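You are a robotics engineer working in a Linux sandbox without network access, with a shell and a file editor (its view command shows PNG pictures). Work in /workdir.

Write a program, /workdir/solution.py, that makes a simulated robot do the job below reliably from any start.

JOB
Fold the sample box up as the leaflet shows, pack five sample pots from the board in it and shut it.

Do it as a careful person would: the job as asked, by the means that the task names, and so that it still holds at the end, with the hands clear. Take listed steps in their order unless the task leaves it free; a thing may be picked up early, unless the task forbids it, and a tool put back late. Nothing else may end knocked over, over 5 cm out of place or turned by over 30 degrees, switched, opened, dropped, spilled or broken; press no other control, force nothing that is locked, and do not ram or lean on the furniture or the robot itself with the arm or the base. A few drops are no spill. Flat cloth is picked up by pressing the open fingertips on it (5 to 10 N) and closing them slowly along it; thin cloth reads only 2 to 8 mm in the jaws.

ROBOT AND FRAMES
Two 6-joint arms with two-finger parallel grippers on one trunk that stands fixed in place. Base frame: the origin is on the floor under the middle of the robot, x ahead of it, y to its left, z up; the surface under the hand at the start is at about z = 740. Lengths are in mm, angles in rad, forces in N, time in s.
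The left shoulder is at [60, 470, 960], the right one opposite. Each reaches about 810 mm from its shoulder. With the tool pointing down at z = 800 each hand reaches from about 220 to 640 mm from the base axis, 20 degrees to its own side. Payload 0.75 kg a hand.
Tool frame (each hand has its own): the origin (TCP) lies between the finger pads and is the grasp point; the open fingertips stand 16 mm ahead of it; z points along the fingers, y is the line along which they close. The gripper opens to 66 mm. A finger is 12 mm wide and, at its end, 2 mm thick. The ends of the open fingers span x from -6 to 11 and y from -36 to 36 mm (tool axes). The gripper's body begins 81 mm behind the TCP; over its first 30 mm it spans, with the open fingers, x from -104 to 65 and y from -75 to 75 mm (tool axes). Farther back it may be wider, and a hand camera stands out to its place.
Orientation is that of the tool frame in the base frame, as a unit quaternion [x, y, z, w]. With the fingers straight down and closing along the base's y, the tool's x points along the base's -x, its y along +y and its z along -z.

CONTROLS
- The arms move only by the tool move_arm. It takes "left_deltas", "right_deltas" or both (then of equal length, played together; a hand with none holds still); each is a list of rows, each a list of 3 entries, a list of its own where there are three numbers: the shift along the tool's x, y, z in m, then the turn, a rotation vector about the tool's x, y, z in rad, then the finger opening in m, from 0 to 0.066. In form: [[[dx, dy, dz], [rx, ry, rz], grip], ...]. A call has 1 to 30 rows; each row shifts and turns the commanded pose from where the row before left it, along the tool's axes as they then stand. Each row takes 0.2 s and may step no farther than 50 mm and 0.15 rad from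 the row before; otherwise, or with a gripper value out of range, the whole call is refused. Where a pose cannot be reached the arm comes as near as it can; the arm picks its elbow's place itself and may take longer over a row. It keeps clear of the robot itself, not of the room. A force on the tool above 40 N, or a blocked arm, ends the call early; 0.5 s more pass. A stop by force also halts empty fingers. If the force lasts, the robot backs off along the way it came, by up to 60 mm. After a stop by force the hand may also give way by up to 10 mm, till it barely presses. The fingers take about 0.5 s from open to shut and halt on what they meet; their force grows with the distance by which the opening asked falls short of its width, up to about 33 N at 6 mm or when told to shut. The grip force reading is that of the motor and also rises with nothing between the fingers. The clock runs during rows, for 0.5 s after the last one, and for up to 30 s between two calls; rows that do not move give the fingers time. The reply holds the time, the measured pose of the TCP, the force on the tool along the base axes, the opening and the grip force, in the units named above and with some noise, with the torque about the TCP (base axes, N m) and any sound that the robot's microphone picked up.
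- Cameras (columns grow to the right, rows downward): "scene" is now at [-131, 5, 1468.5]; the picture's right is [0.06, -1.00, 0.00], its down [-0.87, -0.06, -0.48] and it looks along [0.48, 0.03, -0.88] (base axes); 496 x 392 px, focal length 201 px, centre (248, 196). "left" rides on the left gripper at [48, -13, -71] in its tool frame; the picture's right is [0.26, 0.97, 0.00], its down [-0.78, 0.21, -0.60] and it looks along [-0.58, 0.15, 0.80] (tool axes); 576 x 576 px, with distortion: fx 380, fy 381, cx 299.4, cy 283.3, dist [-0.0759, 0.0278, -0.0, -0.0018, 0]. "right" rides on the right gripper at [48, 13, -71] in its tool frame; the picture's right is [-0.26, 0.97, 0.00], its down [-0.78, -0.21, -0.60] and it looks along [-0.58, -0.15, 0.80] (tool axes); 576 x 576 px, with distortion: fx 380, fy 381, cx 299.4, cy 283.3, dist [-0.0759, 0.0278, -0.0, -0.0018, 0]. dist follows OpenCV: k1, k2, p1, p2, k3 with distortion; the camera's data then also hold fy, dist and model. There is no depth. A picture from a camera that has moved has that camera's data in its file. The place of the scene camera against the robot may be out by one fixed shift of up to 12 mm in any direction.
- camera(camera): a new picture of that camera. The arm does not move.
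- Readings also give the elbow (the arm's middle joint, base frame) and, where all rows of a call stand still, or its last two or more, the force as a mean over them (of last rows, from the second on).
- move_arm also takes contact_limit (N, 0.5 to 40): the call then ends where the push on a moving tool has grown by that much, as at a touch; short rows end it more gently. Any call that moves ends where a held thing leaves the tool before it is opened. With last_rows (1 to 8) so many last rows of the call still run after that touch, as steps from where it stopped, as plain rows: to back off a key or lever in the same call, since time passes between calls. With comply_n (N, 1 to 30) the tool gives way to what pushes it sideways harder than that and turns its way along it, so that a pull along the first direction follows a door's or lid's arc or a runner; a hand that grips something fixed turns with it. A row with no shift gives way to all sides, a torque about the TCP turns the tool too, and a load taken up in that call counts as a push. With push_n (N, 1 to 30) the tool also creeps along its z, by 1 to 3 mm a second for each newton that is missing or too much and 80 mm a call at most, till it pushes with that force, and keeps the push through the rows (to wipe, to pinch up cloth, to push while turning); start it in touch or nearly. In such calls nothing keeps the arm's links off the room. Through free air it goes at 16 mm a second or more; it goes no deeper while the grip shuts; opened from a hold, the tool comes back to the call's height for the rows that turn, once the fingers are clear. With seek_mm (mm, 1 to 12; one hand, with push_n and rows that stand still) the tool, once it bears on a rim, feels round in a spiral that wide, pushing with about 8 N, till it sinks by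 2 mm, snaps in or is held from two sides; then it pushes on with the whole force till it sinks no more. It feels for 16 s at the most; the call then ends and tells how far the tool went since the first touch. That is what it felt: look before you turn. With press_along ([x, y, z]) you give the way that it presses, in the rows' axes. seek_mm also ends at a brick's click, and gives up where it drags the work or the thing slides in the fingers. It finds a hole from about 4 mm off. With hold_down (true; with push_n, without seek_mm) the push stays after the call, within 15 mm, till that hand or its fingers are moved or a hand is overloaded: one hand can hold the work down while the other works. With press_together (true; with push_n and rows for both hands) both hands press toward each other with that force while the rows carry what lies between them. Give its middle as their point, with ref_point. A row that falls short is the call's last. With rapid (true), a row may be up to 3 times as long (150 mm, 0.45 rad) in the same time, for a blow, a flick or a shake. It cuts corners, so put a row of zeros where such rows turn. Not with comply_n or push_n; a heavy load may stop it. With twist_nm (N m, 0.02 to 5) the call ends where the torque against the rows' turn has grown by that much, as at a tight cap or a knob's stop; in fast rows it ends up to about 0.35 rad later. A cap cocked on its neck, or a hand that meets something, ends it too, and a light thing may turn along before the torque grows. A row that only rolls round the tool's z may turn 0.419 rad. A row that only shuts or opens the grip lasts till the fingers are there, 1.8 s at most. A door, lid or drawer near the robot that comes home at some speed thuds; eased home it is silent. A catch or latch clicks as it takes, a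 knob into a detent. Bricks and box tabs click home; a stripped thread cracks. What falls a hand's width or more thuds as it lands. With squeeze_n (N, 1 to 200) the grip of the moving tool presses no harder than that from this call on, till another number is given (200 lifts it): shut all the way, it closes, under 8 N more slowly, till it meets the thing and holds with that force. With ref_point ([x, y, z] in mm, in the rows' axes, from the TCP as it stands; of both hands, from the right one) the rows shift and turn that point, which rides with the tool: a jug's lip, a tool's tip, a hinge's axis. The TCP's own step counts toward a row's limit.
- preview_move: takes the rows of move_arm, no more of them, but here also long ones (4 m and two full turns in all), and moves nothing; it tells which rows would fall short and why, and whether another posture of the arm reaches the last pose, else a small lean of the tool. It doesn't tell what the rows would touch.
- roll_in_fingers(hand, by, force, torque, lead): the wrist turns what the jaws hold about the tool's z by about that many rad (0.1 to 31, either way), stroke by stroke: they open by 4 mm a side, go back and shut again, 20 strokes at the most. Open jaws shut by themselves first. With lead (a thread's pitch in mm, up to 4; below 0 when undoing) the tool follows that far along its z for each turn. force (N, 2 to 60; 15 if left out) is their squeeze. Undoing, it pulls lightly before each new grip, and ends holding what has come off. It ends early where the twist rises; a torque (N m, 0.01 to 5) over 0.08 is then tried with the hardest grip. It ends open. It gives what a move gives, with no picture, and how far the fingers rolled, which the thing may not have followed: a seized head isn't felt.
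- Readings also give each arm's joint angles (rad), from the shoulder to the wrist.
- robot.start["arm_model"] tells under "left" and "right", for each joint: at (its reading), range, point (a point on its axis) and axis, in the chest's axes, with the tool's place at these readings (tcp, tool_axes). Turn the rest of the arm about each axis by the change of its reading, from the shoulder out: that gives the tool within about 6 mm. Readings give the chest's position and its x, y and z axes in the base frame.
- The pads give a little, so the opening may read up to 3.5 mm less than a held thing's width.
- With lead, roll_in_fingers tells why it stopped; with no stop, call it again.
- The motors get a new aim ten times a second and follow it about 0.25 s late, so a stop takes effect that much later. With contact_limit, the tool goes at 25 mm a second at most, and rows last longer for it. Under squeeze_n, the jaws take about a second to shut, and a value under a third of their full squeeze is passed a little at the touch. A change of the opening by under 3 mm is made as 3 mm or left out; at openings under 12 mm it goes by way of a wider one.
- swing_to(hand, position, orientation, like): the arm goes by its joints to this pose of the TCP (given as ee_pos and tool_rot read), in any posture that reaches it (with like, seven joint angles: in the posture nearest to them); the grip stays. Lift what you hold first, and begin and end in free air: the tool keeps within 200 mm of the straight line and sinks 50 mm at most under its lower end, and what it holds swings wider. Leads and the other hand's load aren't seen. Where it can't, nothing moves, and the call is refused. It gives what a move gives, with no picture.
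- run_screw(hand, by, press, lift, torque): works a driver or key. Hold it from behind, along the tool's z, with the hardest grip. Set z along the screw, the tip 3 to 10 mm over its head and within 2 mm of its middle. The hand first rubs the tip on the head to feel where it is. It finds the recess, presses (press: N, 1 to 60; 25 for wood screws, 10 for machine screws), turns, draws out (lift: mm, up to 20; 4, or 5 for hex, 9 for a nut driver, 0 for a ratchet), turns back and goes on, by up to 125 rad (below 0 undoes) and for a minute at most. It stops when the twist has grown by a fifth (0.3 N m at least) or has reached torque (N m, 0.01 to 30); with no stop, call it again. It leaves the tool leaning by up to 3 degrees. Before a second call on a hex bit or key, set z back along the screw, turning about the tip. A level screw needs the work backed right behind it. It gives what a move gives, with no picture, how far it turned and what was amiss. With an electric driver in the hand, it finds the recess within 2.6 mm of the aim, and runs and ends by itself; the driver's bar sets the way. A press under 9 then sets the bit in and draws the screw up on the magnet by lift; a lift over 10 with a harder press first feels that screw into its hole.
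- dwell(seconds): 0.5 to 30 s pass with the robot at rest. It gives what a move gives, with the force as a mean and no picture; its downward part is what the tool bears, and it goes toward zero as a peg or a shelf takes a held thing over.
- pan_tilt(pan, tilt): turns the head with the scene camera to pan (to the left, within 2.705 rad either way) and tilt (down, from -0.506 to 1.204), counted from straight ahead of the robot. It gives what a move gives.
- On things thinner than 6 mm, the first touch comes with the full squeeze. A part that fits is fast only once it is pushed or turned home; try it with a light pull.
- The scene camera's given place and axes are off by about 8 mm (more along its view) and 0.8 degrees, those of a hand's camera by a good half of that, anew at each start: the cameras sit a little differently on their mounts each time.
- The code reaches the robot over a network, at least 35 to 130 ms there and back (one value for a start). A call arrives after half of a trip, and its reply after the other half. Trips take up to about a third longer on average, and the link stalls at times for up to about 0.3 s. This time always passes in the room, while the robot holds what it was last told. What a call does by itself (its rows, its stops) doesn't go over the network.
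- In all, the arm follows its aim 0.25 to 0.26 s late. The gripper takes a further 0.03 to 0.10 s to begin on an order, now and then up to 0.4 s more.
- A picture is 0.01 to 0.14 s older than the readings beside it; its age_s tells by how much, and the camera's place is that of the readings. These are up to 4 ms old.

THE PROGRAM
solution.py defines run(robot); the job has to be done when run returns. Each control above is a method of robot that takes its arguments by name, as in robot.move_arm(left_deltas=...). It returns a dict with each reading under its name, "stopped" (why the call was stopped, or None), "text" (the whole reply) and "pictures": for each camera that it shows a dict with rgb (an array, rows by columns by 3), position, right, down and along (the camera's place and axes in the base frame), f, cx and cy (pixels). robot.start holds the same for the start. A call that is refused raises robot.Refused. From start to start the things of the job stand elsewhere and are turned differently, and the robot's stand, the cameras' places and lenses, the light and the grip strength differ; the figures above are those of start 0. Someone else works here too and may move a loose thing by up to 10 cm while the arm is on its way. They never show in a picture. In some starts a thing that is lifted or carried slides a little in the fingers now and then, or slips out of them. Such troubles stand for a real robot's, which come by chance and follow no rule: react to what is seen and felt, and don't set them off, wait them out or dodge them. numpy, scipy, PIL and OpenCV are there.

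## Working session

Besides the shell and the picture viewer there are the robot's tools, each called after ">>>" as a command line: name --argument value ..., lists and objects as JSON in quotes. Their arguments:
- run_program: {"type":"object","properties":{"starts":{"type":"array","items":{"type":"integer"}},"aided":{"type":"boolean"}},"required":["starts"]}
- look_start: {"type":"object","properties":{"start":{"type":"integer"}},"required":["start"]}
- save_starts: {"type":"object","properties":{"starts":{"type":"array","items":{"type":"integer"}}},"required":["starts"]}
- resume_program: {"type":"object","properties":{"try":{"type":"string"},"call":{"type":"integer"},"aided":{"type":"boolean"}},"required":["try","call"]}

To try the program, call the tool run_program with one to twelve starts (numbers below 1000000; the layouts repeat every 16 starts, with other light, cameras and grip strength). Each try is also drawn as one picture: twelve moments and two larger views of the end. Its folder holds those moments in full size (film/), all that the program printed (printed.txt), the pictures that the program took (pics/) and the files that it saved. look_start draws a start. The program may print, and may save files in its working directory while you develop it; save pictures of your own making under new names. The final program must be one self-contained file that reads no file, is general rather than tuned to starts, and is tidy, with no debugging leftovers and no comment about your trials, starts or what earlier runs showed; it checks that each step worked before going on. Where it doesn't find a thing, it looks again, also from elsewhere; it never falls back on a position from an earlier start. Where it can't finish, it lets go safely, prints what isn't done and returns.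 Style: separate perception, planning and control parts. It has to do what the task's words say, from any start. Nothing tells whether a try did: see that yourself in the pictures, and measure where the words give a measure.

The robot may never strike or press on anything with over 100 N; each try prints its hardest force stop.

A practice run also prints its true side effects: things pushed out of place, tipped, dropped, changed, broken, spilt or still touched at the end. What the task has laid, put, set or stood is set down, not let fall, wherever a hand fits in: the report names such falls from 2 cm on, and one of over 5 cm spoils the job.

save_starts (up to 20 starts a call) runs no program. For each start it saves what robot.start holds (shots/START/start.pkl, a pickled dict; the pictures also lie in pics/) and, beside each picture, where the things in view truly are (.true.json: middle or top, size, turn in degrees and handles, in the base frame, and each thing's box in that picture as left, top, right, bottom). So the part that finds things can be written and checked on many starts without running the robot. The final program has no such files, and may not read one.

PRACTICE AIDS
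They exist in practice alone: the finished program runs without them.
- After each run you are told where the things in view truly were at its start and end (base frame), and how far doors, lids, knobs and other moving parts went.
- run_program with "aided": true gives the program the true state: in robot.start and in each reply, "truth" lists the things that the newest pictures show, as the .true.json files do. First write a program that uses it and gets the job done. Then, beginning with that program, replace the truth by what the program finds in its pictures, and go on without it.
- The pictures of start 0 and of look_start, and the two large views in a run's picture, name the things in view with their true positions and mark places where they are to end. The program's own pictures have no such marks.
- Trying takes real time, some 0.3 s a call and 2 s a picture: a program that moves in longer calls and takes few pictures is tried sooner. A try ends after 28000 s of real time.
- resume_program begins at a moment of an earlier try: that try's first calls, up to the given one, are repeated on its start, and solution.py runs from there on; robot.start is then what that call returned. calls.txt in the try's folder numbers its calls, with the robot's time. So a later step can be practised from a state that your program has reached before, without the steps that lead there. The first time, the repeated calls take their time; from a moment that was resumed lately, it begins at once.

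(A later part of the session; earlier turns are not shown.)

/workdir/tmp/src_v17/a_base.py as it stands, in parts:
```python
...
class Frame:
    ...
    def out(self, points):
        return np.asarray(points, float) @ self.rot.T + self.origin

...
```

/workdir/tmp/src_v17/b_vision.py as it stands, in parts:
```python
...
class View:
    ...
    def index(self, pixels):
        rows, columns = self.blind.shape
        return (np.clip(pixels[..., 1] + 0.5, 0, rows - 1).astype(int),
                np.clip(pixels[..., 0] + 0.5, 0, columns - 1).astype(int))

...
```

View /workdir/tmp/a.png

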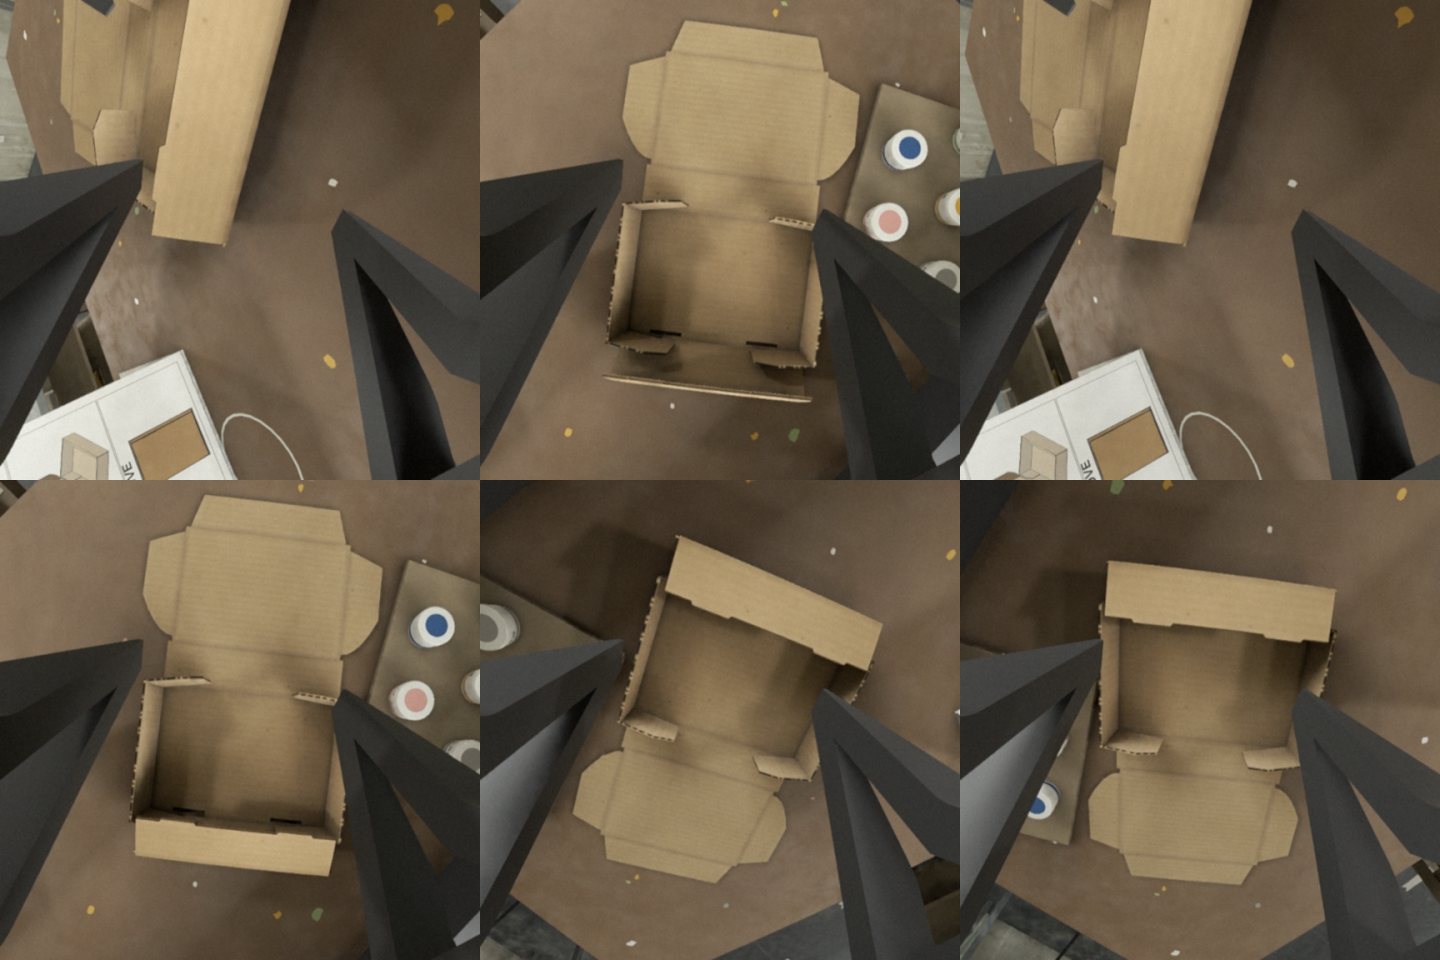

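>>> run_program --starts '[69,85,77,88,83,76,78,79]' --aided true

```text
start 69: the program ran to its end; ended at 1437 s after 600 calls; force stops 0; side effects: none; picture: runs/112_start69/film.png
truly, at the start (base frame, mm): sample box middle [301.0, 221.0, 741.0], turned 27.0 degrees; sample pot middle [240.0, -67.0, 761.0], turned 65.0 degrees; sample box inside top [300.0, 222.0, 743.0], turned 27.0 degrees; sample pot middle [318.0, -219.0, 761.0], turned -3.0 degrees; sample pot middle [370.0, -144.0, 761.0], turned 14.0 degrees; sample pot middle [331.0, -69.0, 761.0], turned 48.0 degrees; sample pot middle [279.0, -143.0, 761.0], turned 31.0 degrees; sample box front wall middle [345.0, 133.0, 741.0], turned to -0.0 degrees (shut 90.0, open 0.0); sample box wall top middle [358.0, 108.0, 741.0], turned to -0.0 degrees (shut 90.0, open 0.0); sample box right front ear middle [458.0, 189.0, 741.0], turned to -0.0 degrees (shut 90.0, open 0.0); sample box right side middle [413.0, 278.0, 741.0], turned to 0.0 degrees (shut 90.0, open 0.0); sample box inner wall middle [370.0, 84.0, 741.0], turned to -0.0 degrees (shut 90.0, open 0.0); board middle [315.0, -125.0, 744.0], turned 27.0 degrees; sample box back wall middle [256.0, 309.0, 741.0], turned to -0.0 degrees (shut 90.0, open 0.0); sample box left front ear middle [234.0, 75.0, 741.0], turned to -0.0 degrees (shut 90.0, open 0.0); sample box right back ear middle [368.0, 366.0, 741.0], turned to 0.0 degrees (shut 90.0, open 0.0)
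truly, at the end (base frame, mm): sample box middle [391.0, 102.0, 741.0], turned -2.0 degrees
truly, parts that move: sample box front wall turns from 90 (shut) to 0 (open) degrees: -0 at the start, -0.1 to 90.5 on the way, 89.5 at the end; sample box wall top turns from 90 (shut) to 0 (open) degrees: -0 at the start, -0 to 97.8 on the way, 80.9 at the end; sample box right front ear turns from 90 (shut) to 0 (open) degrees: -0 at the start, -16.6 to 147.3 on the way, 89.6 at the end; sample box right side turns from 90 (shut) to 0 (open) degrees: 0 at the start, 0 to 143.7 on the way, 90 at the end; sample box inner wall turns from 90 (shut) to 0 (open) degrees: -0 at the start, -2.1 to 109.4 on the way, 98.1 at the end; sample box back wall turns from 90 (shut) to 0 (open) degrees: -0 at the start, -0.7 to 90.6 on the way, 88.4 at the end; sample box left front ear turns from 90 (shut) to 0 (open) degrees: -0 at the start, -17.4 to 149.6 on the way, 89.9 at the end; sample box right back ear turns from 90 (shut) to 0 (open) degrees: 0 at the start, -17 to 146.4 on the way, 89.5 at the end
15 done 0 troubles [] 1265s

start 85: the program ran to its end; ended at 2141 s after 896 calls; force stops 2, the hardest at 42 N; side effects: none; picture: runs/112_start85/film.png
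truly, at the start (base frame, mm): sample box middle [301.0, 221.0, 741.0], turned 27.0 degrees; sample pot middle [240.0, -67.0, 761.0], turned 65.0 degrees; sample box inside top [300.0, 223.0, 743.0], turned 27.0 degrees; sample pot middle [318.0, -219.0, 761.0], turned -3.0 degrees; sample pot middle [370.0, -144.0, 761.0], turned 14.0 degrees; sample pot middle [331.0, -69.0, 761.0], turned 48.0 degrees; sample pot middle [279.0, -143.0, 761.0], turned 31.0 degrees; sample box front wall middle [345.0, 133.0, 741.0], turned to -0.0 degrees (shut 90.0, open 0.0); sample box wall top middle [358.0, 108.0, 741.0], turned to -0.0 degrees (shut 90.0, open 0.0); sample box inner wall middle [370.0, 84.0, 741.0], turned to -0.0 degrees (shut 90.0, open 0.0); sample box left front ear middle [234.0, 75.0, 741.0], turned to -0.0 degrees (shut 90.0, open 0.0); sample box left side middle [188.0, 164.0, 741.0], turned to 0.0 degrees (shut 90.0, open 0.0); sample box right front ear middle [458.0, 189.0, 741.0], turned to -0.0 degrees (shut 90.0, open 0.0); board middle [315.0, -125.0, 744.0], turned 27.0 degrees; sample box right side middle [413.0, 278.0, 741.0], turned to 0.0 degrees (shut 90.0, open 0.0); sample box back wall middle [256.0, 309.0, 741.0], turned to -0.0 degrees (shut 90.0, open 0.0)
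truly, at the end (base frame, mm): sample box middle [546.0, -87.0, 741.0], turned 45.0 degrees; sample pot middle [526.0, -142.0, 755.0], turned 57.0 degrees; sample box left lid wing middle [425.0, -99.0, 848.0], turned to 99.4 degrees (shut 90.0, open 0.0)
truly, parts that move: sample box front wall turns from 90 (shut) to 0 (open) degrees: -0 at the start, -0.1 to 90.7 on the way, 89.5 at the end; sample box wall top turns from 90 (shut) to 0 (open) degrees: -0 at the start, -0.1 to 98.1 on the way, 82.8 at the end; sample box inner wall turns from 90 (shut) to 0 (open) degrees: -0 at the start, -2 to 109.7 on the way, 96.3 at the end; sample box left front ear turns from 90 (shut) to 0 (open) degrees: -0 at the start, -19.2 to 150.8 on the way, 89.6 at the end; sample box left side turns from 90 (shut) to 0 (open) degrees: 0 at the start, 0 to 144.8 on the way, 91.6 at the end; sample box right front ear turns from 90 (shut) to 0 (open) degrees: -0 at the start, -20.4 to 145.4 on the way, 89.6 at the end; sample box right side turns from 90 (shut) to 0 (open) degrees: 0 at the start, 0 to 145.3 on the way, 91.6 at the end; sample box back wall turns from 90 (shut) to 0 (open) degrees: -0 at the start, -0.8 to 90.5 on the way, 51 at the end
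Traceback (most recent call last): | File "solution.py", line 2630, in recover | File "solution.py", line 2572, in fold | File "solution.py", line 2654, in next_step | <run_path>.Trouble: the lid cannot be reached
14 done 13 troubles ['lid'] 1871s

start 77: the program ran to its end; ended at 2174 s after 865 calls; force stops 0; side effects: none; picture: runs/112_start77/film.png
truly, at the start (base frame, mm): sample box middle [304.0, 292.0, 741.0], turned -96.0 degrees; sample pot middle [363.0, -121.0, 761.0], turned 157.0 degrees; sample box inside top [306.0, 292.0, 743.0], turned -96.0 degrees; sample pot middle [325.0, -196.0, 761.0], turned -169.0 degrees; sample pot middle [402.0, -45.0, 761.0], turned 123.0 degrees; sample pot middle [311.0, -46.0, 761.0], turned 140.0 degrees; sample pot middle [273.0, -122.0, 761.0], turned 174.0 degrees; board middle [328.0, -103.0, 744.0], turned 153.0 degrees; sample box right side middle [291.0, 167.0, 741.0], turned to 0.0 degrees (shut 90.0, open 0.0); sample box right back ear middle [388.0, 157.0, 741.0], turned to 0.0 degrees (shut 90.0, open 0.0); sample box back wall middle [402.0, 282.0, 741.0], turned to -0.0 degrees (shut 90.0, open 0.0); sample box right lid wing middle [486.0, 157.0, 741.0], turned to 0.0 degrees (shut 90.0, open 0.0); sample box front wall middle [206.0, 303.0, 741.0], turned to -0.0 degrees (shut 90.0, open 0.0); sample box wall top middle [178.0, 306.0, 741.0], turned to -0.0 degrees (shut 90.0, open 0.0); sample box lid middle [495.0, 272.0, 741.0], turned to -0.0 degrees (shut 90.0, open 0.0); sample box inner wall middle [151.0, 309.0, 741.0], turned to -0.0 degrees (shut 90.0, open 0.0)
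truly, at the end (base frame, mm): box leaflet middle [557.0, 623.0, 873.0], turned -98.0 degrees; board middle [321.0, -142.0, 744.0], turned 146.0 degrees
truly, parts that move: sample box right side turns from 90 (shut) to 0 (open) degrees: 0 at the start, 0 to 143.4 on the way, 89.5 at the end; sample box right back ear turns from 90 (shut) to 0 (open) degrees: 0 at the start, -16.1 to 138.9 on the way, 89.4 at the end; sample box back wall turns from 90 (shut) to 0 (open) degrees: -0 at the start, -0.6 to 90.6 on the way, 87.2 at the end; sample box right lid wing turns from 90 (shut) to 0 (open) degrees: 0 at the start, 0 to 171.4 on the way, 87.8 at the end; sample box front wall turns from 90 (shut) to 0 (open) degrees: -0 at the start, -0.1 to 90.6 on the way, 89.5 at the end; sample box wall top turns from 90 (shut) to 0 (open) degrees: -0 at the start, -0.8 to 97.6 on the way, 81 at the end; sample box lid turns from 90 (shut) to 0 (open) degrees: -0 at the start, -0 to 90.2 on the way, 89.7 at the end; sample box inner wall turns from 90 (shut) to 0 (open) degrees: -0 at the start, -0.3 to 109.2 on the way, 98.1 at the end
15 done 5 troubles [] 1865s

start 88: the program ran to its end; ended at 1600 s after 663 calls; force stops 0; side effects: none; picture: runs/112_start88/film.png
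truly, at the start (base frame, mm): sample box middle [294.0, 197.0, 741.0], turned -63.0 degrees; sample pot middle [339.0, -145.0, 761.0], turned -89.0 degrees; sample box inside top [296.0, 198.0, 743.0], turned -63.0 degrees; sample pot middle [490.0, -148.0, 761.0], turned -38.0 degrees; sample pot middle [417.0, -192.0, 761.0], turned -72.0 degrees; sample pot middle [412.0, -101.0, 761.0], turned -55.0 degrees; sample pot middle [485.0, -57.0, 761.0], turned -21.0 degrees; sample box right side middle [351.0, 84.0, 741.0], turned to 0.0 degrees (shut 90.0, open 0.0); board middle [433.0, -135.0, 744.0], turned -59.0 degrees; sample box right front ear middle [261.0, 39.0, 741.0], turned to -0.0 degrees (shut 90.0, open 0.0); sample box right back ear middle [439.0, 128.0, 741.0], turned to 0.0 degrees (shut 90.0, open 0.0); sample box front wall middle [206.0, 153.0, 741.0], turned to -0.0 degrees (shut 90.0, open 0.0); sample box back wall middle [383.0, 241.0, 741.0], turned to -0.0 degrees (shut 90.0, open 0.0); sample box right lid wing middle [521.0, 181.0, 741.0], turned to 0.0 degrees (shut 90.0, open 0.0); sample box left side middle [238.0, 310.0, 741.0], turned to 0.0 degrees (shut 90.0, open 0.0); sample box lid middle [466.0, 283.0, 741.0], turned to -0.0 degrees (shut 90.0, open 0.0)
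truly, at the end (base frame, mm): sample box inside top [323.0, 66.0, 743.0], turned -38.0 degrees
truly, parts that move: sample box right side turns from 90 (shut) to 0 (open) degrees: 0 at the start, 0 to 143.7 on the way, 89.4 at the end; sample box right front ear turns from 90 (shut) to 0 (open) degrees: -0 at the start, -16.7 to 140.7 on the way, 89.6 at the end; sample box right back ear turns from 90 (shut) to 0 (open) degrees: 0 at the start, -17 to 146 on the way, 89.4 at the end; sample box front wall turns from 90 (shut) to 0 (open) degrees: -0 at the start, -0.1 to 90.8 on the way, 89.4 at the end; sample box back wall turns from 90 (shut) to 0 (open) degrees: -0 at the start, -0.8 to 90.6 on the way, 87.4 at the end; sample box right lid wing turns from 90 (shut) to 0 (open) degrees: 0 at the start, 0 to 171.2 on the way, 100.2 at the end; sample box left side turns from 90 (shut) to 0 (open) degrees: 0 at the start, 0 to 144.9 on the way, 89.4 at the end; sample box lid turns from 90 (shut) to 0 (open) degrees: -0 at the start, -0.1 to 93 on the way, 92.8 at the end
15 done 2 troubles [] 1416s

start 83: the program ran to its end; ended at 1501 s after 622 calls; force stops 0; side effects: none; picture: runs/112_start83/film.png
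truly, at the start (base frame, mm): sample box middle [341.0, 211.0, 741.0], turned -88.0 degrees; sample pot middle [330.0, -129.0, 761.0], turned 37.0 degrees; sample box inside top [342.0, 211.0, 743.0], turned -88.0 degrees; sample pot middle [283.0, -58.0, 761.0], turned 71.0 degrees; sample pot middle [373.0, -50.0, 761.0], turned 54.0 degrees; sample pot middle [377.0, -200.0, 761.0], turned 3.0 degrees; sample pot middle [420.0, -120.0, 761.0], turned 20.0 degrees; sample box right side middle [344.0, 85.0, 741.0], turned to 0.0 degrees (shut 90.0, open 0.0); sample box right front ear middle [244.0, 82.0, 741.0], turned to -0.0 degrees (shut 90.0, open 0.0); sample box right back ear middle [442.0, 88.0, 741.0], turned to 0.0 degrees (shut 90.0, open 0.0); board middle [363.0, -107.0, 744.0], turned 33.0 degrees; sample box front wall middle [242.0, 208.0, 741.0], turned to -0.0 degrees (shut 90.0, open 0.0); sample box back wall middle [439.0, 214.0, 741.0], turned to -0.0 degrees (shut 90.0, open 0.0); sample box right lid wing middle [539.0, 101.0, 741.0], turned to 0.0 degrees (shut 90.0, open 0.0); sample box left side middle [337.0, 337.0, 741.0], turned to 0.0 degrees (shut 90.0, open 0.0); sample box lid middle [533.0, 217.0, 741.0], turned to 0.0 degrees (shut 90.0, open 0.0)
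truly, at the end (base frame, mm): sample box middle [361.0, 124.0, 741.0], turned -24.0 degrees
truly, parts that move: sample box right side turns from 90 (shut) to 0 (open) degrees: 0 at the start, 0 to 143.7 on the way, 89.2 at the end; sample box right front ear turns from 90 (shut) to 0 (open) degrees: -0 at the start, -16.6 to 138.5 on the way, 89.6 at the end; sample box right back ear turns from 90 (shut) to 0 (open) degrees: 0 at the start, -16.9 to 139.8 on the way, 89.5 at the end; sample box front wall turns from 90 (shut) to 0 (open) degrees: -0 at the start, -0 to 90.5 on the way, 89.5 at the end; sample box back wall turns from 90 (shut) to 0 (open) degrees: -0 at the start, -0.4 to 90.6 on the way, 89.1 at the end; sample box right lid wing turns from 90 (shut) to 0 (open) degrees: 0 at the start, 0 to 170 on the way, 91.1 at the end; sample box left side turns from 90 (shut) to 0 (open) degrees: 0 at the start, 0 to 146.2 on the way, 89.2 at the end; sample box lid turns from 90 (shut) to 0 (open) degrees: 0 at the start, -0.2 to 91.3 on the way, 91.3 at the end
15 done 1 troubles [] 1311s

start 76: the program ran to its end; ended at 1580 s after 677 calls; force stops 1, the hardest at 40 N; side effects: none; picture: runs/112_start76/film.png
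truly, at the start (base frame, mm): sample box middle [336.0, 203.0, 741.0], turned -102.0 degrees; sample pot middle [415.0, -126.0, 761.0], turned 168.0 degrees; sample box inside top [337.0, 203.0, 743.0], turned -102.0 degrees; sample pot middle [552.0, -64.0, 761.0], turned 117.0 degrees; sample pot middle [462.0, -55.0, 761.0], turned 134.0 degrees; sample pot middle [458.0, -205.0, 761.0], turned -175.0 degrees; sample pot middle [505.0, -135.0, 761.0], turned 151.0 degrees; board middle [472.0, -112.0, 744.0], turned 147.0 degrees; sample box right side middle [310.0, 80.0, 741.0], turned to 0.0 degrees (shut 90.0, open 0.0); sample box front wall middle [239.0, 223.0, 741.0], turned to -0.0 degrees (shut 90.0, open 0.0); sample box back wall middle [432.0, 184.0, 741.0], turned to -0.0 degrees (shut 90.0, open 0.0); sample box right back ear middle [407.0, 60.0, 741.0], turned to 0.0 degrees (shut 90.0, open 0.0); sample box wall top middle [212.0, 229.0, 741.0], turned to -0.0 degrees (shut 90.0, open 0.0); sample box right front ear middle [213.0, 100.0, 741.0], turned to -0.0 degrees (shut 90.0, open 0.0); sample box inner wall middle [185.0, 234.0, 741.0], turned to -0.0 degrees (shut 90.0, open 0.0); sample box right lid wing middle [504.0, 51.0, 741.0], turned to 0.0 degrees (shut 90.0, open 0.0)
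truly, at the end (base frame, mm): sample box inside top [343.0, 125.0, 743.0], turned -40.0 degrees
truly, parts that move: sample box right side turns from 90 (shut) to 0 (open) degrees: 0 at the start, 0 to 144.9 on the way, 89.6 at the end; sample box front wall turns from 90 (shut) to 0 (open) degrees: -0 at the start, -0.4 to 90.7 on the way, 89.5 at the end; sample box back wall turns from 90 (shut) to 0 (open) degrees: -0 at the start, -0.6 to 90.5 on the way, 90 at the end; sample box right back ear turns from 90 (shut) to 0 (open) degrees: 0 at the start, -19.8 to 151.4 on the way, 89.6 at the end; sample box wall top turns from 90 (shut) to 0 (open) degrees: -0 at the start, -0 to 98 on the way, 80.2 at the end; sample box right front ear turns from 90 (shut) to 0 (open) degrees: -0 at the start, -19.5 to 139 on the way, 89.6 at the end; sample box inner wall turns from 90 (shut) to 0 (open) degrees: -0 at the start, -0.2 to 109.6 on the way, 98.8 at the end; sample box right lid wing turns from 90 (shut) to 0 (open) degrees: 0 at the start, 0 to 171.5 on the way, 101 at the end
15 done 2 troubles [] 1336s

start 78: the program ran to its end; ended at 1262 s after 500 calls; force stops 0; side effects: none; picture: runs/112_start78/film.png
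truly, at the start (base frame, mm): sample box middle [338.0, 290.0, 741.0], turned -123.0 degrees; sample pot middle [368.0, -85.0, 761.0], turned -78.0 degrees; sample box inside top [340.0, 289.0, 743.0], turned -123.0 degrees; sample pot middle [421.0, -158.0, 761.0], turned -61.0 degrees; sample pot middle [452.0, -73.0, 761.0], turned -44.0 degrees; sample pot middle [284.0, -97.0, 761.0], turned -112.0 degrees; sample pot middle [337.0, -170.0, 761.0], turned -95.0 degrees; board middle [374.0, -125.0, 744.0], turned -82.0 degrees; sample box back wall middle [421.0, 235.0, 741.0], turned to -0.0 degrees (shut 90.0, open 0.0); sample box right back ear middle [351.0, 130.0, 741.0], turned to 0.0 degrees (shut 90.0, open 0.0); sample box right side middle [269.0, 184.0, 741.0], turned to 0.0 degrees (shut 90.0, open 0.0); sample box lid middle [499.0, 184.0, 741.0], turned to 0.0 degrees (shut 90.0, open 0.0); sample box right lid wing middle [437.0, 86.0, 741.0], turned to 0.0 degrees (shut 90.0, open 0.0); sample box front wall middle [256.0, 344.0, 741.0], turned to -0.0 degrees (shut 90.0, open 0.0); sample box left back ear middle [490.0, 341.0, 741.0], turned to 0.0 degrees (shut 90.0, open 0.0); sample box left side middle [408.0, 395.0, 741.0], turned to 0.0 degrees (shut 90.0, open 0.0)
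truly, at the end (base frame, mm): sample box middle [638.0, 210.0, 742.0], turned 84.0 degrees; sample pot middle [368.0, -85.0, 761.0], turned -78.0 degrees; sample box inside top [636.0, 210.0, 743.0], turned 84.0 degrees; sample pot middle [421.0, -158.0, 761.0], turned -61.0 degrees; sample pot middle [452.0, -73.0, 761.0], turned -44.0 degrees; sample pot middle [284.0, -97.0, 761.0], turned -112.0 degrees; sample pot middle [337.0, -170.0, 761.0], turned -95.0 degrees
truly, parts that move: sample box back wall turns from 90 (shut) to 0 (open) degrees: -0 at the start, -0.8 to 0.4 on the way, -0 at the end; sample box right back ear turns from 90 (shut) to 0 (open) degrees: 0 at the start, -13.7 to 144.5 on the way, 85 at the end; sample box right side turns from 90 (shut) to 0 (open) degrees: 0 at the start, 0 to 142.5 on the way, 88.9 at the end; sample box lid turns from 90 (shut) to 0 (open) degrees: 0 at the start, -0.5 to 0.1 on the way, -0 at the end; sample box right lid wing turns from 90 (shut) to 0 (open) degrees: 0 at the start, 0 to 168.2 on the way, 99.5 at the end; sample box front wall turns from 90 (shut) to 0 (open) degrees: -0 at the start, -0.1 to 90.7 on the way, 89.5 at the end; sample box left back ear turns from 90 (shut) to 0 (open) degrees: 0 at the start, -22.7 to 146 on the way, 85.8 at the end; sample box left side turns from 90 (shut) to 0 (open) degrees: 0 at the start, 0 to 146 on the way, 89.6 at the end
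Traceback (most recent call last): | File "solution.py", line 2102, in reach | File "solution.py", line 2091, in travel | File "solution.py", line 1093, in plan_travel | <run_path>.Trouble: there is no free way for the left arm
12 done 13 troubles ['back wall'] 1113s

start 79: the program ran to its end; ended at 1570 s after 683 calls; force stops 1, the hardest at 40 N; side effects: none; picture: runs/112_start79/film.png
truly, at the start (base frame, mm): sample box middle [381.0, 261.0, 741.0], turned -51.0 degrees; sample pot middle [469.0, -88.0, 761.0], turned 134.0 degrees; sample box inside top [382.0, 262.0, 743.0], turned -51.0 degrees; sample pot middle [513.0, -167.0, 761.0], turned 151.0 degrees; sample pot middle [423.0, -159.0, 761.0], turned 168.0 degrees; sample pot middle [467.0, -238.0, 761.0], turned -175.0 degrees; sample pot middle [559.0, -95.0, 761.0], turned 117.0 degrees; board middle [479.0, -145.0, 744.0], turned 147.0 degrees; sample box inner wall middle [261.0, 164.0, 741.0], turned to -0.0 degrees (shut 90.0, open 0.0); sample box wall top middle [282.0, 181.0, 741.0], turned to -0.0 degrees (shut 90.0, open 0.0); sample box front wall middle [304.0, 199.0, 741.0], turned to -0.0 degrees (shut 90.0, open 0.0); sample box right front ear middle [382.0, 100.0, 741.0], turned to -0.0 degrees (shut 90.0, open 0.0); sample box left front ear middle [224.0, 296.0, 741.0], turned to -0.0 degrees (shut 90.0, open 0.0); sample box right side middle [460.0, 162.0, 741.0], turned to 0.0 degrees (shut 90.0, open 0.0); sample box left side middle [302.0, 359.0, 741.0], turned to 0.0 degrees (shut 90.0, open 0.0); sample box back wall middle [458.0, 323.0, 741.0], turned to -0.0 degrees (shut 90.0, open 0.0)
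truly, at the end (base frame, mm): sample box inside top [357.0, 127.0, 743.0], turned -34.0 degrees
truly, parts that move: sample box inner wall turns from 90 (shut) to 0 (open) degrees: -0 at the start, -2 to 108.8 on the way, 99.7 at the end; sample box wall top turns from 90 (shut) to 0 (open) degrees: -0 at the start, -0 to 98.2 on the way, 79.3 at the end; sample box front wall turns from 90 (shut) to 0 (open) degrees: -0 at the start, -0.4 to 90.8 on the way, 89.5 at the end; sample box right front ear turns from 90 (shut) to 0 (open) degrees: -0 at the start, -16.1 to 139 on the way, 89.6 at the end; sample box left front ear turns from 90 (shut) to 0 (open) degrees: -0 at the start, -21 to 145 on the way, 89.6 at the end; sample box right side turns from 90 (shut) to 0 (open) degrees: 0 at the start, 0 to 143.5 on the way, 89.4 at the end; sample box left side turns from 90 (shut) to 0 (open) degrees: 0 at the start, 0 to 145.5 on the way, 89.4 at the end; sample box back wall turns from 90 (shut) to 0 (open) degrees: -0 at the start, -0.4 to 90.5 on the way, 88.9 at the end
15 done 3 troubles [] 1319s
```

```bash
cd /workdir; cat > tmp/tr.sh <<'EOF'
for d in runs/$1_*; do echo "# $d"; awk '/^== before/{s=$3" "$4" "$5} /^== (pot|survey)/{s=$2} /STOP/&&!/left the tool/{print "   "substr($0,4,22) substr($0,index($0,"row"),8) substr($0,index($0,"limit at"),14)} /TROUBLE/&&!/was stopped/{print "  ["s"]"substr($0,11,110)} /TROUBLE.*was stopped/{print "  ["s"]"} /found [0-9]|BOARD/{print substr($0,1,100)}' $d/out.txt | uniq -c | sed 's/^ *1 //'; done
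EOF
bash tmp/tr.sh 112; echo; grep -E "station|^== [a-z]|plan" runs/112_start85/out.txt | grep -v "before\|== pot" | cut -c1-90 | uniq | head -70
```

```text
# runs/112_start69
# runs/112_start76
   STOP 95 move_arm stopprow 18 (limit at 40 N 
  [right side call]
   found 30.0 | 477,289,-132 RS:31
  [left back ear] the left back ear may not have stayed | 373,196,132 
   found 78.0 | 373,196,132 
# runs/112_start77
  [right front ear] the right front ear may not have stayed | 461,201,-107 
   found 84.0 | 461,201,-107 
  [front wall call] the inner wall is not between the fingers | 449,150,-135 
   found 0.0 4.0 | 450,146,-135 
  [pot'''] a pot has moved | 416,142,31 
  [lid call 720] the lid may not have stayed | 422,143,32 
   found 52.0 47.8 63.0 | 422,143,32 
  [lid' call 778] the flap does not go in behind the front wall | 460,54,44 RBE:87 BW:53 LID:60 LF:134
   found 52.0 45.7 60.0 | 458,52,46 BW:49 LID:49 LF:80
# runs/112_start78
     13   [right lid wing] there is no free way for the left arm | 638,210,84 
# runs/112_start79
   STOP 67 move_arm stopprow 24 (limit at 40 N 
  [right side call]
   found 36.0 | 340,322,-54 RS:32
  [left back ear] the left back ear may not have stayed | 463,389,37 
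   found 78.0 | 463,389,37 
  [pot] a pot has moved | 358,129,-34 
# runs/112_start83
  [right front ear] the right front ear may not have stayed | 412,256,-105 
   found 84.0 | 412,256,-105 
# runs/112_start85
   STOP 96 move_arm stopprow 18 (limit at 40 N 
  [left side call]
   found 30.0 | 392,400,82 LS:31
   STOP 221 move_arm stoprow 18 (limit at 42 N 
  [left back ear]
   found 75.0 | 429,392,81 LBE:74
  [lid call 625] the flap does not go in behind the front wall | 428,104,34 LID:70 LF:70
   found 48.0 50.0 27.0 | 428,104,34 RBE:86 BW:51 LID:48 LF:67 LBE:86
  [lid' call 671] the box is not where it was | 428,104,34 
  [lid'' call 683] the flap does not go in behind the front wall | 485,9,42 RBE:88 BW:62 LID:57 LF:133
   found 48.0 108.7 30.0 | 486,4,46 BW:51 LID:47 LF:80
  [lid''' call 741] the box is not where it was | 486,4,46 
  [lid'''' call 770] the box is not where it was | 486,4,46 
  [lid''''' call 805] the flap does not go in behind the front wall | 546,-87,45 BW:62 LID:55 LF:124
   found 100.0 80.4 102.0 | 546,-87,45 BW:51 LID:47 LF:86 LS:92
      5   [lid''''' call 805] the lid cannot be reached | 546,-87,45 
# runs/112_start88
  [right front ear] the right front ear may not have stayed | 443,198,-125 
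   found 84.0 | 443,198,-125 
  [lid call 592] the flap does not go in behind the front wall | 322,63,-38 
   found 92.0 80.4 24.0 | 322,63,-38 

== survey call 38 t 95 301,221,27 
  plan right side left 20 0.0
== right side call 68 t 175 299,222,27 
   station [389.6 388.4  81.9] | 299,222,27 
  plan left side left 20 0.0
  plan left side left 17 2.75
== left side call 132 t 319 387,406,83 
  plan right front ear left 20 0.0
== right front ear call 155 t 376 385,409,84 
  plan left front ear left 20 0.0
== left front ear call 178 t 435 401,410,79 
  plan right back ear left 17 0.0
== right back ear call 202 t 500 415,402,80 
  plan left back ear left 20 0.0
== left back ear call 253 t 624 438,382,80 
  plan left side upright left 20 0.0
== left side upright call 262 t 639 439,383,79 
  plan right side upright left 20 0.0
== right side upright call 271 t 654 440,380,80 
   station [334.9 215.4 119.6] | 440,380,80 
  plan front wall left 1 0.0
== front wall call 326 t 800 334,220,120 
   station [558.8 189.8  45.7] | 334,220,120 
  plan left lid wing left 20 0.0
== left lid wing call 370 t 910 558,198,47 
  plan right lid wing left 17 2.75
== right lid wing call 400 t 990 558,202,46 
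  plan lid flap left 17 3.2
== lid flap call 425 t 1052 556,203,46 
   station [317.4 156.3   1.4] | 556,203,46 
  plan back wall left 13 0.0
== back wall call 470 t 1161 317,158,2 
   station [422.4 109.3  31.6] | 317,158,2 
  plan lid left 17 3.0
  plan lid left 8 5.6
  plan lid left 14 5.6
   station | 486,4,46 
  plan lid left 3 3.0
   station | 486,4,46 
  plan lid left 0 3.0
   station | 486,4,46 
  plan lid left 1 3.0
   station | 546,-87,45 
    plan, step = self.next_step(self.agenda([*groups, *later]))
```

```bash
cd /workdir; for s in 85 77 88; do echo "# $s"; awk '/^== before lid call/{p=1} p' runs/112_start$s/out.txt | grep -v "^      \|fit .* 54 " | cut -c1-130 | head -34; done; echo; grep -h -A9 "^== before lid call" runs/11[02]_*/out.txt | grep -E "before|swept|tuck|press" | cut -c1-100 | head -90
```

```text
# 85
== before lid call 625 t 1418 424,111,32 
   fit 629 r 0 0.71 [ 0.4 -3.6 -0.3] IW:-6 LID:+7 RLW:+8 LF:+12
   fit 633 l 0 0.66 [-1.7 -1.5 -0.2] IW:-10 LID:+7 RLW:+10 LF:+13
   swept | 437,100,31 RBE:90 BW:90 LID:49 LF:57 LBE:90
   tuck [ 0.7 -1.3  5.9] | 432,114,32 BW:87 LID:86 LF:50
   press [-9.5 -2.  13.1] | 433,115,32 BW:90 LID:84
   tuck [-3.4 -3.4 11.8] | 433,115,32 BW:86 LID:77 LF:84
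   tuck [-0.9 -3.6 13.9] | 430,114,34 LF:88
   TROUBLE the flap does not go in behind the front wall | 428,104,34 LID:70 LF:70
   fit 655 s 130.0 0.63 [-18.5  22.4  -0.5] IW:-8 BW:-15 LID:-41 RLW:+10
   found 48.0 50.0 27.0 | 428,104,34 RBE:86 BW:51 LID:48 LF:67 LBE:86
  plan lid left 8 5.6
== before lid' call 671 t 1529 428,104,34 
   fit 676 r 0 0.33 [-13.6  16.4   8.5] IW:-6 RLW:+9 LF:-40
   fit 676 r 40 0.73 [-0.6 -4.4  0.6] IW:-6 RLW:+11 LF:-40
   TROUBLE the box is not where it was | 428,104,34 
   found | 428,104,34 
  plan lid left 14 5.6
== before lid'' call 683 t 1589 428,104,34 
   fit 688 r 0 0.61 [-0.8 -6.1 -0. ] FW:+14 WT:+14 LF:-40
   swept | 458,74,36 RBE:107 BW:66 LID:60 RLW:87
   tuck [ 1.6  3.  20.1] | 458,71,35 RBE:123 BW:73 LID:58 RLW:85 LF:131
   STOP 699 move_arm stopped in row 2 (right hand): the held thing left the tool; the commanded pose is now the
   tuck [-2.9 -0.9 21.2] | 472,40,36 RBE:90 BW:69 LF:136
   tuck [-3.5 -2.8 22.6] | 484,27,39 BW:60 LID:62
   TROUBLE the flap does not go in behind the front wall | 485,9,42 RBE:88 BW:62 LID:57 LF:133
   fit 715 s 130.0 0.63 [-24.3  23.3  -3.9] WT:+6 IW:-7 RLW:+15 LF:-53
   fit 725 s 260.0 0.62 [-23.   20.4  -4.1] IW:-8 RLW:+15 LF:-53
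   found 48.0 108.7 30.0 | 486,4,46 BW:51 LID:47 LF:80
   station | 486,4,46 
  plan lid left 3 3.0
== before lid''' call 741 t 1762 486,4,46 
   fit 745 r 0 0.54 [-7.3  1.4  0. ] WT:+10 IW:-6 LID:+61 RLW:+15 LF:-44
   fit 745 r 40 0.46 [-36.   29.3   0.3] WT:+6 IW:-6 LID:+61 RLW:+17 LF:-48
# 77
== before lid call 720 t 1724 416,142,31 
   fit 724 r 0 0.65 [-3.9 -4.8 -0.4] WT:+13 LF:+8
   fit 728 l 0 0.69 [-2.2 -8.2 -0.6] WT:+8 IW:-11 RLW:+9 LF:+10
   swept | 431,126,31 RBE:90 BW:91 LID:47 LBE:90
   tuck [ 0.5 -0.9  4.6] | 421,141,32 BW:87 LID:86 LF:53
   press [-8.5 -2.9 10.5] | 422,143,32 IW:98 BW:90 LID:84 LF:51
   fit 745 s 130.0 0.71 [-2.9 -6.9  0.6] WT:+9 IW:-8 BW:+42 LID:+32 LF:+33 LLW:-11
   seen 95.2 0.0 90.0 | 422,143,32 RBE:86 BW:52 LID:49 LF:57 LBE:88
   TROUBLE the lid may not have stayed | 422,143,32 
   found 52.0 47.8 63.0 | 422,143,32 
   station [389.  152.8  31.7] | 422,143,32 
   fit 770 l 0 0.63 [-4.1 -3.5 -0.2] WT:+8 IW:-9 LLW:-11
   the wall is no 1.9 | 421,142,32 
  plan lid left 11 5.6
== before lid' call 778 t 1903 394,155,32 
   fit 783 r 0 0.60 [-3.4 -5.9 -0.4] WT:+14 LLW:-11
   swept | 422,129,35 RBE:110 BW:66 LID:60 RLW:89
   tuck [ 3.9  5.6 19.3] | 422,125,34 RBE:126 BW:73 LID:57 RLW:85 LF:130
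   tuck [ 3.4  1.8 16.4] | 433,100,34 RBE:89 BW:71 LF:136
   STOP 795 move_arm stopped in row 6 (right hand): the held thing left the tool; the commanded pose is now the
   tuck [ 4.2  2.4 17.7] | 454,72,40 BW:44 LID:73
   TROUBLE the flap does not go in behind the front wall | 460,54,44 RBE:87 BW:53 LID:60 LF:134
   fit 810 s 130.0 0.69 [-2.  -3.7  0.7] WT:+9 IW:-7 LF:-17 LLW:-11
   found 52.0 45.7 60.0 | 458,52,46 BW:49 LID:49 LF:80
   station [409.8 138.6  30.5] | 458,52,46 
   fit 827 r 0 0.64 [-5.6 -2.6  0.8] WT:+8 IW:-10 LF:-20 LLW:-11
   the wall is no 1.9 | 456,50,46 LS:89
  plan lid left -1 5.6
== before lid'' call 835 t 2076 410,139,31 
   fit 840 r 0 0.69 [-4.6 -3.5  0.5] WT:+6 IW:-8 LF:-20 LLW:-11
   fit 844 l 0 0.77 [-4.1  1.3 -0.1] WT:+9 IW:-8 LF:-20 LLW:-11
   swept | 411,138,31 RBE:89 BW:84 LID:68 RLW:87
   tuck [-0.2 -1.6 11.3] | 410,142,31 LID:77 LF:85
   tuck [ 1.  -0.9 12.6] | 406,142,32 LF:90
# 88
== before lid call 592 t 1383 328,66,-37 
   fit 596 r 0 0.45 [-2.1  3.5  0.1] WT:+16 LF:+7 LLW:+12
   fit 596 r 40 0.60 [-2.8  8.4  0.1] LF:+7 LLW:+12
   fit 600 l 0 0.80 [-0.7 -2.8 -0.2] IW:-7 LF:+8 LLW:+10
   swept | 329,66,-38 RBE:90 BW:90 LID:60 LBE:90
   tuck [-0.  -2.3  2.6] | 326,67,-39 BW:87 LID:86 LF:97
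   press [ 2.8 -8.  19.9] | 322,63,-38 LF:92
   tuck [-0.1  1.2  2. ] | 322,63,-38 BW:88 LID:90 LF:89
   press [ 3.  -8.8 19.8] | 322,63,-38 
   tuck [0.3 2.6 1.7] | 322,63,-38 
   press [  4.1 -10.9  21.3] | 322,63,-38 LID:93 LF:87
   TROUBLE the flap does not go in behind the front wall | 322,63,-38 
   found 92.0 80.4 24.0 | 322,63,-38 
  plan lid left 10 0.0
== before lid' call 635 t 1487 322,63,-38 
   fit 641 r 0 0.48 [ 7.9  3.8 -0.3] WT:+7 LID:-10 LF:-67 LLW:+10
   fit 641 r 40 0.47 [4.7 9.3 0.3] WT:+7 LID:-10 LF:-64 LLW:+11
   fit 645 l 0 0.82 [ 5.2 -1.1 -0.3] WT:+7 LID:-12 LF:-63 LLW:+11
   swept | 324,67,-38 LID:91
   tuck [-0.   0.2  2. ] | 322,65,-38 
   press [-0.3  0.4  3.7] | 322,65,-38 
   seen 90.6 89.1 89.9 | 322,65,-38 
== lid call 660 t 1592 322,65,-38 

== before lid call 661 t 1561 316,141,-24 
   swept | 316,141,-25 RBE:90 BW:90 LID:61 LBE:90
   tuck [0.6 4.5 0.2] | 316,140,-25 BW:87 LID:82 LF:96
   press [0.1 0.9 3. ] | 315,139,-25 BW:89 LID:91 LF:89
== before lid call 602 t 1404 326,147,-15 
== before lid' call 613 t 1431 326,147,-15 
== before lid call 632 t 1484 355,117,4 
   swept | 359,113,5 BW:90 LID:55 LBE:90
   tuck [5.  5.  1.5] | 360,117,5 BW:87 LID:84 LF:92
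   press [0.1 0.4 1.7] | 360,116,5 BW:89 LID:92 LF:88
== before lid call 582 t 1362 319,144,7 
   swept | 324,140,8 RBE:90 BW:90 LID:59 LBE:90
   tuck [4.3 4.4 1.6] | 327,142,10 BW:88 LID:83 LF:93
   press [-4.3 -6.2 15.8] | 325,139,9 LID:86
   tuck [ 5.   6.1 -0.6] | 325,139,9 LID:92 LF:88
   press [-1.  -0.2  1.2] | 325,139,9 
== before lid call 593 t 1383 323,151,0 
   swept | 326,149,1 RBE:90 BW:90 LID:60 LBE:90
   tuck [ 4.7  9.2 -0.5] | 327,151,1 BW:86 LID:82 LF:92
   press [-1.9 -2.3  1.9] | 326,149,1 BW:88 LID:93 LF:87
== before lid call 637 t 1512 354,108,-38 
   swept | 353,107,-38 RBE:90 BW:90 LID:57 LBE:90
   tuck [0.7 0.8 3.2] | 352,109,-39 BW:87 LID:84 LF:92
   press [1.2 0.4 3.1] | 349,106,-39 LID:91 LF:89
== before lid call 657 t 1609 336,99,-34 
   swept | 335,98,-34 RBE:90 BW:90 LID:58 LBE:90
   tuck [-0.4  0.3  3.6] | 332,95,-34 BW:88 LID:81 LF:100
   press [-0.7  1.6  3.1] | 332,95,-34 BW:90 LID:90 LF:90
== before lid call 673 t 1567 315,133,0 
   swept | 317,131,0 RBE:90 BW:90 LID:61 LBE:90
   tuck [2.4 2.3 1.8] | 318,130,0 BW:88 LID:82 LF:101
   press [ 0.9 -0.2  2.7] | 317,129,0 LID:92 LF:88
== before lid call 576 t 1318 346,131,-36 
   swept | 346,131,-36 RBE:90 BW:90 LID:60 LBE:90
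   tuck [0.2 0.9 0.9] | 346,132,-37 BW:87 LID:86 LF:92
   press [-0.4  1.7  2.3] | 343,128,-37 LID:92 LF:88
== before lid call 647 t 1580 319,147,5 
   swept | 324,145,6 RBE:90 BW:90 LID:60
   tuck [ 4.1  4.2 -0.2] | 324,146,6 BW:88 LID:83 LF:94
   press [-1.5 -0.2  1.8] | 324,144,6 LID:92 LF:88
== before lid call 639 t 1507 308,132,-5 
   swept | 309,129,-6 RBE:90 BW:90 LID:60 LBE:90
   tuck [5.  6.7 0.2] | 314,129,-7 BW:88 LID:83 LF:98
   press [-0.3  0.8  3.4] | 313,127,-7 BW:89 LID:91 LF:89
== before lid call 731 t 1672 314,133,-4 
   swept | 314,131,-4 RBE:90 BW:90 LID:59 LBE:90
   tuck [3.1 6.6 0.5] | 314,131,-4 BW:88 LID:82 LF:94
   press [-0.6 -0.2  2.1] | 314,130,-4 LID:91 LF:89
== before lid call 575 t 1363 390,106,-2 
   swept | 392,104,-2 RBE:90 BW:90 LID:58 LBE:90
   tuck [3.4 4.2 1.8] | 393,104,-2 BW:87 LID:81 LF:93
   press [-0.4  0.4  2.8] | 391,102,-2 LID:91 LF:89
== before lid call 649 t 1499 346,126,-38 
   swept | 346,127,-38 BW:90 LID:57 LBE:90
   tuck [ 3.5 -9.5 23. ] | 347,134,-40 BW:86 LID:77 LF:82
   tuck [-0.1  2.9  2.1] | 344,129,-40 BW:87 LID:82 LF:116
   press [-0.5  1.4  2.6] | 341,124,-40 BW:90 LID:90 LF:90
== before lid call 720 t 1724 416,142,31 
   swept | 431,126,31 RBE:90 BW:91 LID:47 LBE:90
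   tuck [ 0.5 -0.9  4.6] | 421,141,32 BW:87 LID:86 LF:53
   press [-8.5 -2.9 10.5] | 422,143,32 IW:98 BW:90 LID:84 LF:51
== before lid call 658 t 1494 358,129,-34 
   swept | 358,128,-34 RBE:90 BW:90 LID:58 LBE:90
   tuck [0.6 3.3 1.3] | 357,127,-34 BW:88 LID:82 LF:100
   press [ 0.3 -2.7  2.1] | 356,126,-34 LID:92 LF:88
== before lid call 596 t 1421 362,128,-23 
   swept | 363,128,-24 RBE:90 BW:90 LID:62 LBE:90
   tuck [2.2 5.9 0.3] | 362,127,-24 BW:88 LID:82 LF:96
   press [-0.2  0.   2.3] | 361,124,-24 LID:90 LF:90
== before lid call 625 t 1418 424,111,32 
   swept | 437,100,31 RBE:90 BW:90 LID:49 LF:57 LBE:90
   tuck [ 0.7 -1.3  5.9] | 432,114,32 BW:87 LID:86 LF:50
   press [-9.5 -2.  13.1] | 433,115,32 BW:90 LID:84
   tuck [-3.4 -3.4 11.8] | 433,115,32 BW:86 LID:77 LF:84
   tuck [-0.9 -3.6 13.9] | 430,114,34 LF:88
== before lid call 592 t 1383 328,66,-37 
   swept | 329,66,-38 RBE:90 BW:90 LID:60 LBE:90
   tuck [-0.  -2.3  2.6] | 326,67,-39 BW:87 LID:86 LF:97
   press [ 2.8 -8.  19.9] | 322,63,-38 LF:92
   tuck [-0.1  1.2  2. ] | 322,63,-38 BW:88 LID:90 LF:89
   press [ 3.  -8.8 19.8] | 322,63,-38 
   tuck [0.3 2.6 1.7] | 322,63,-38 
```

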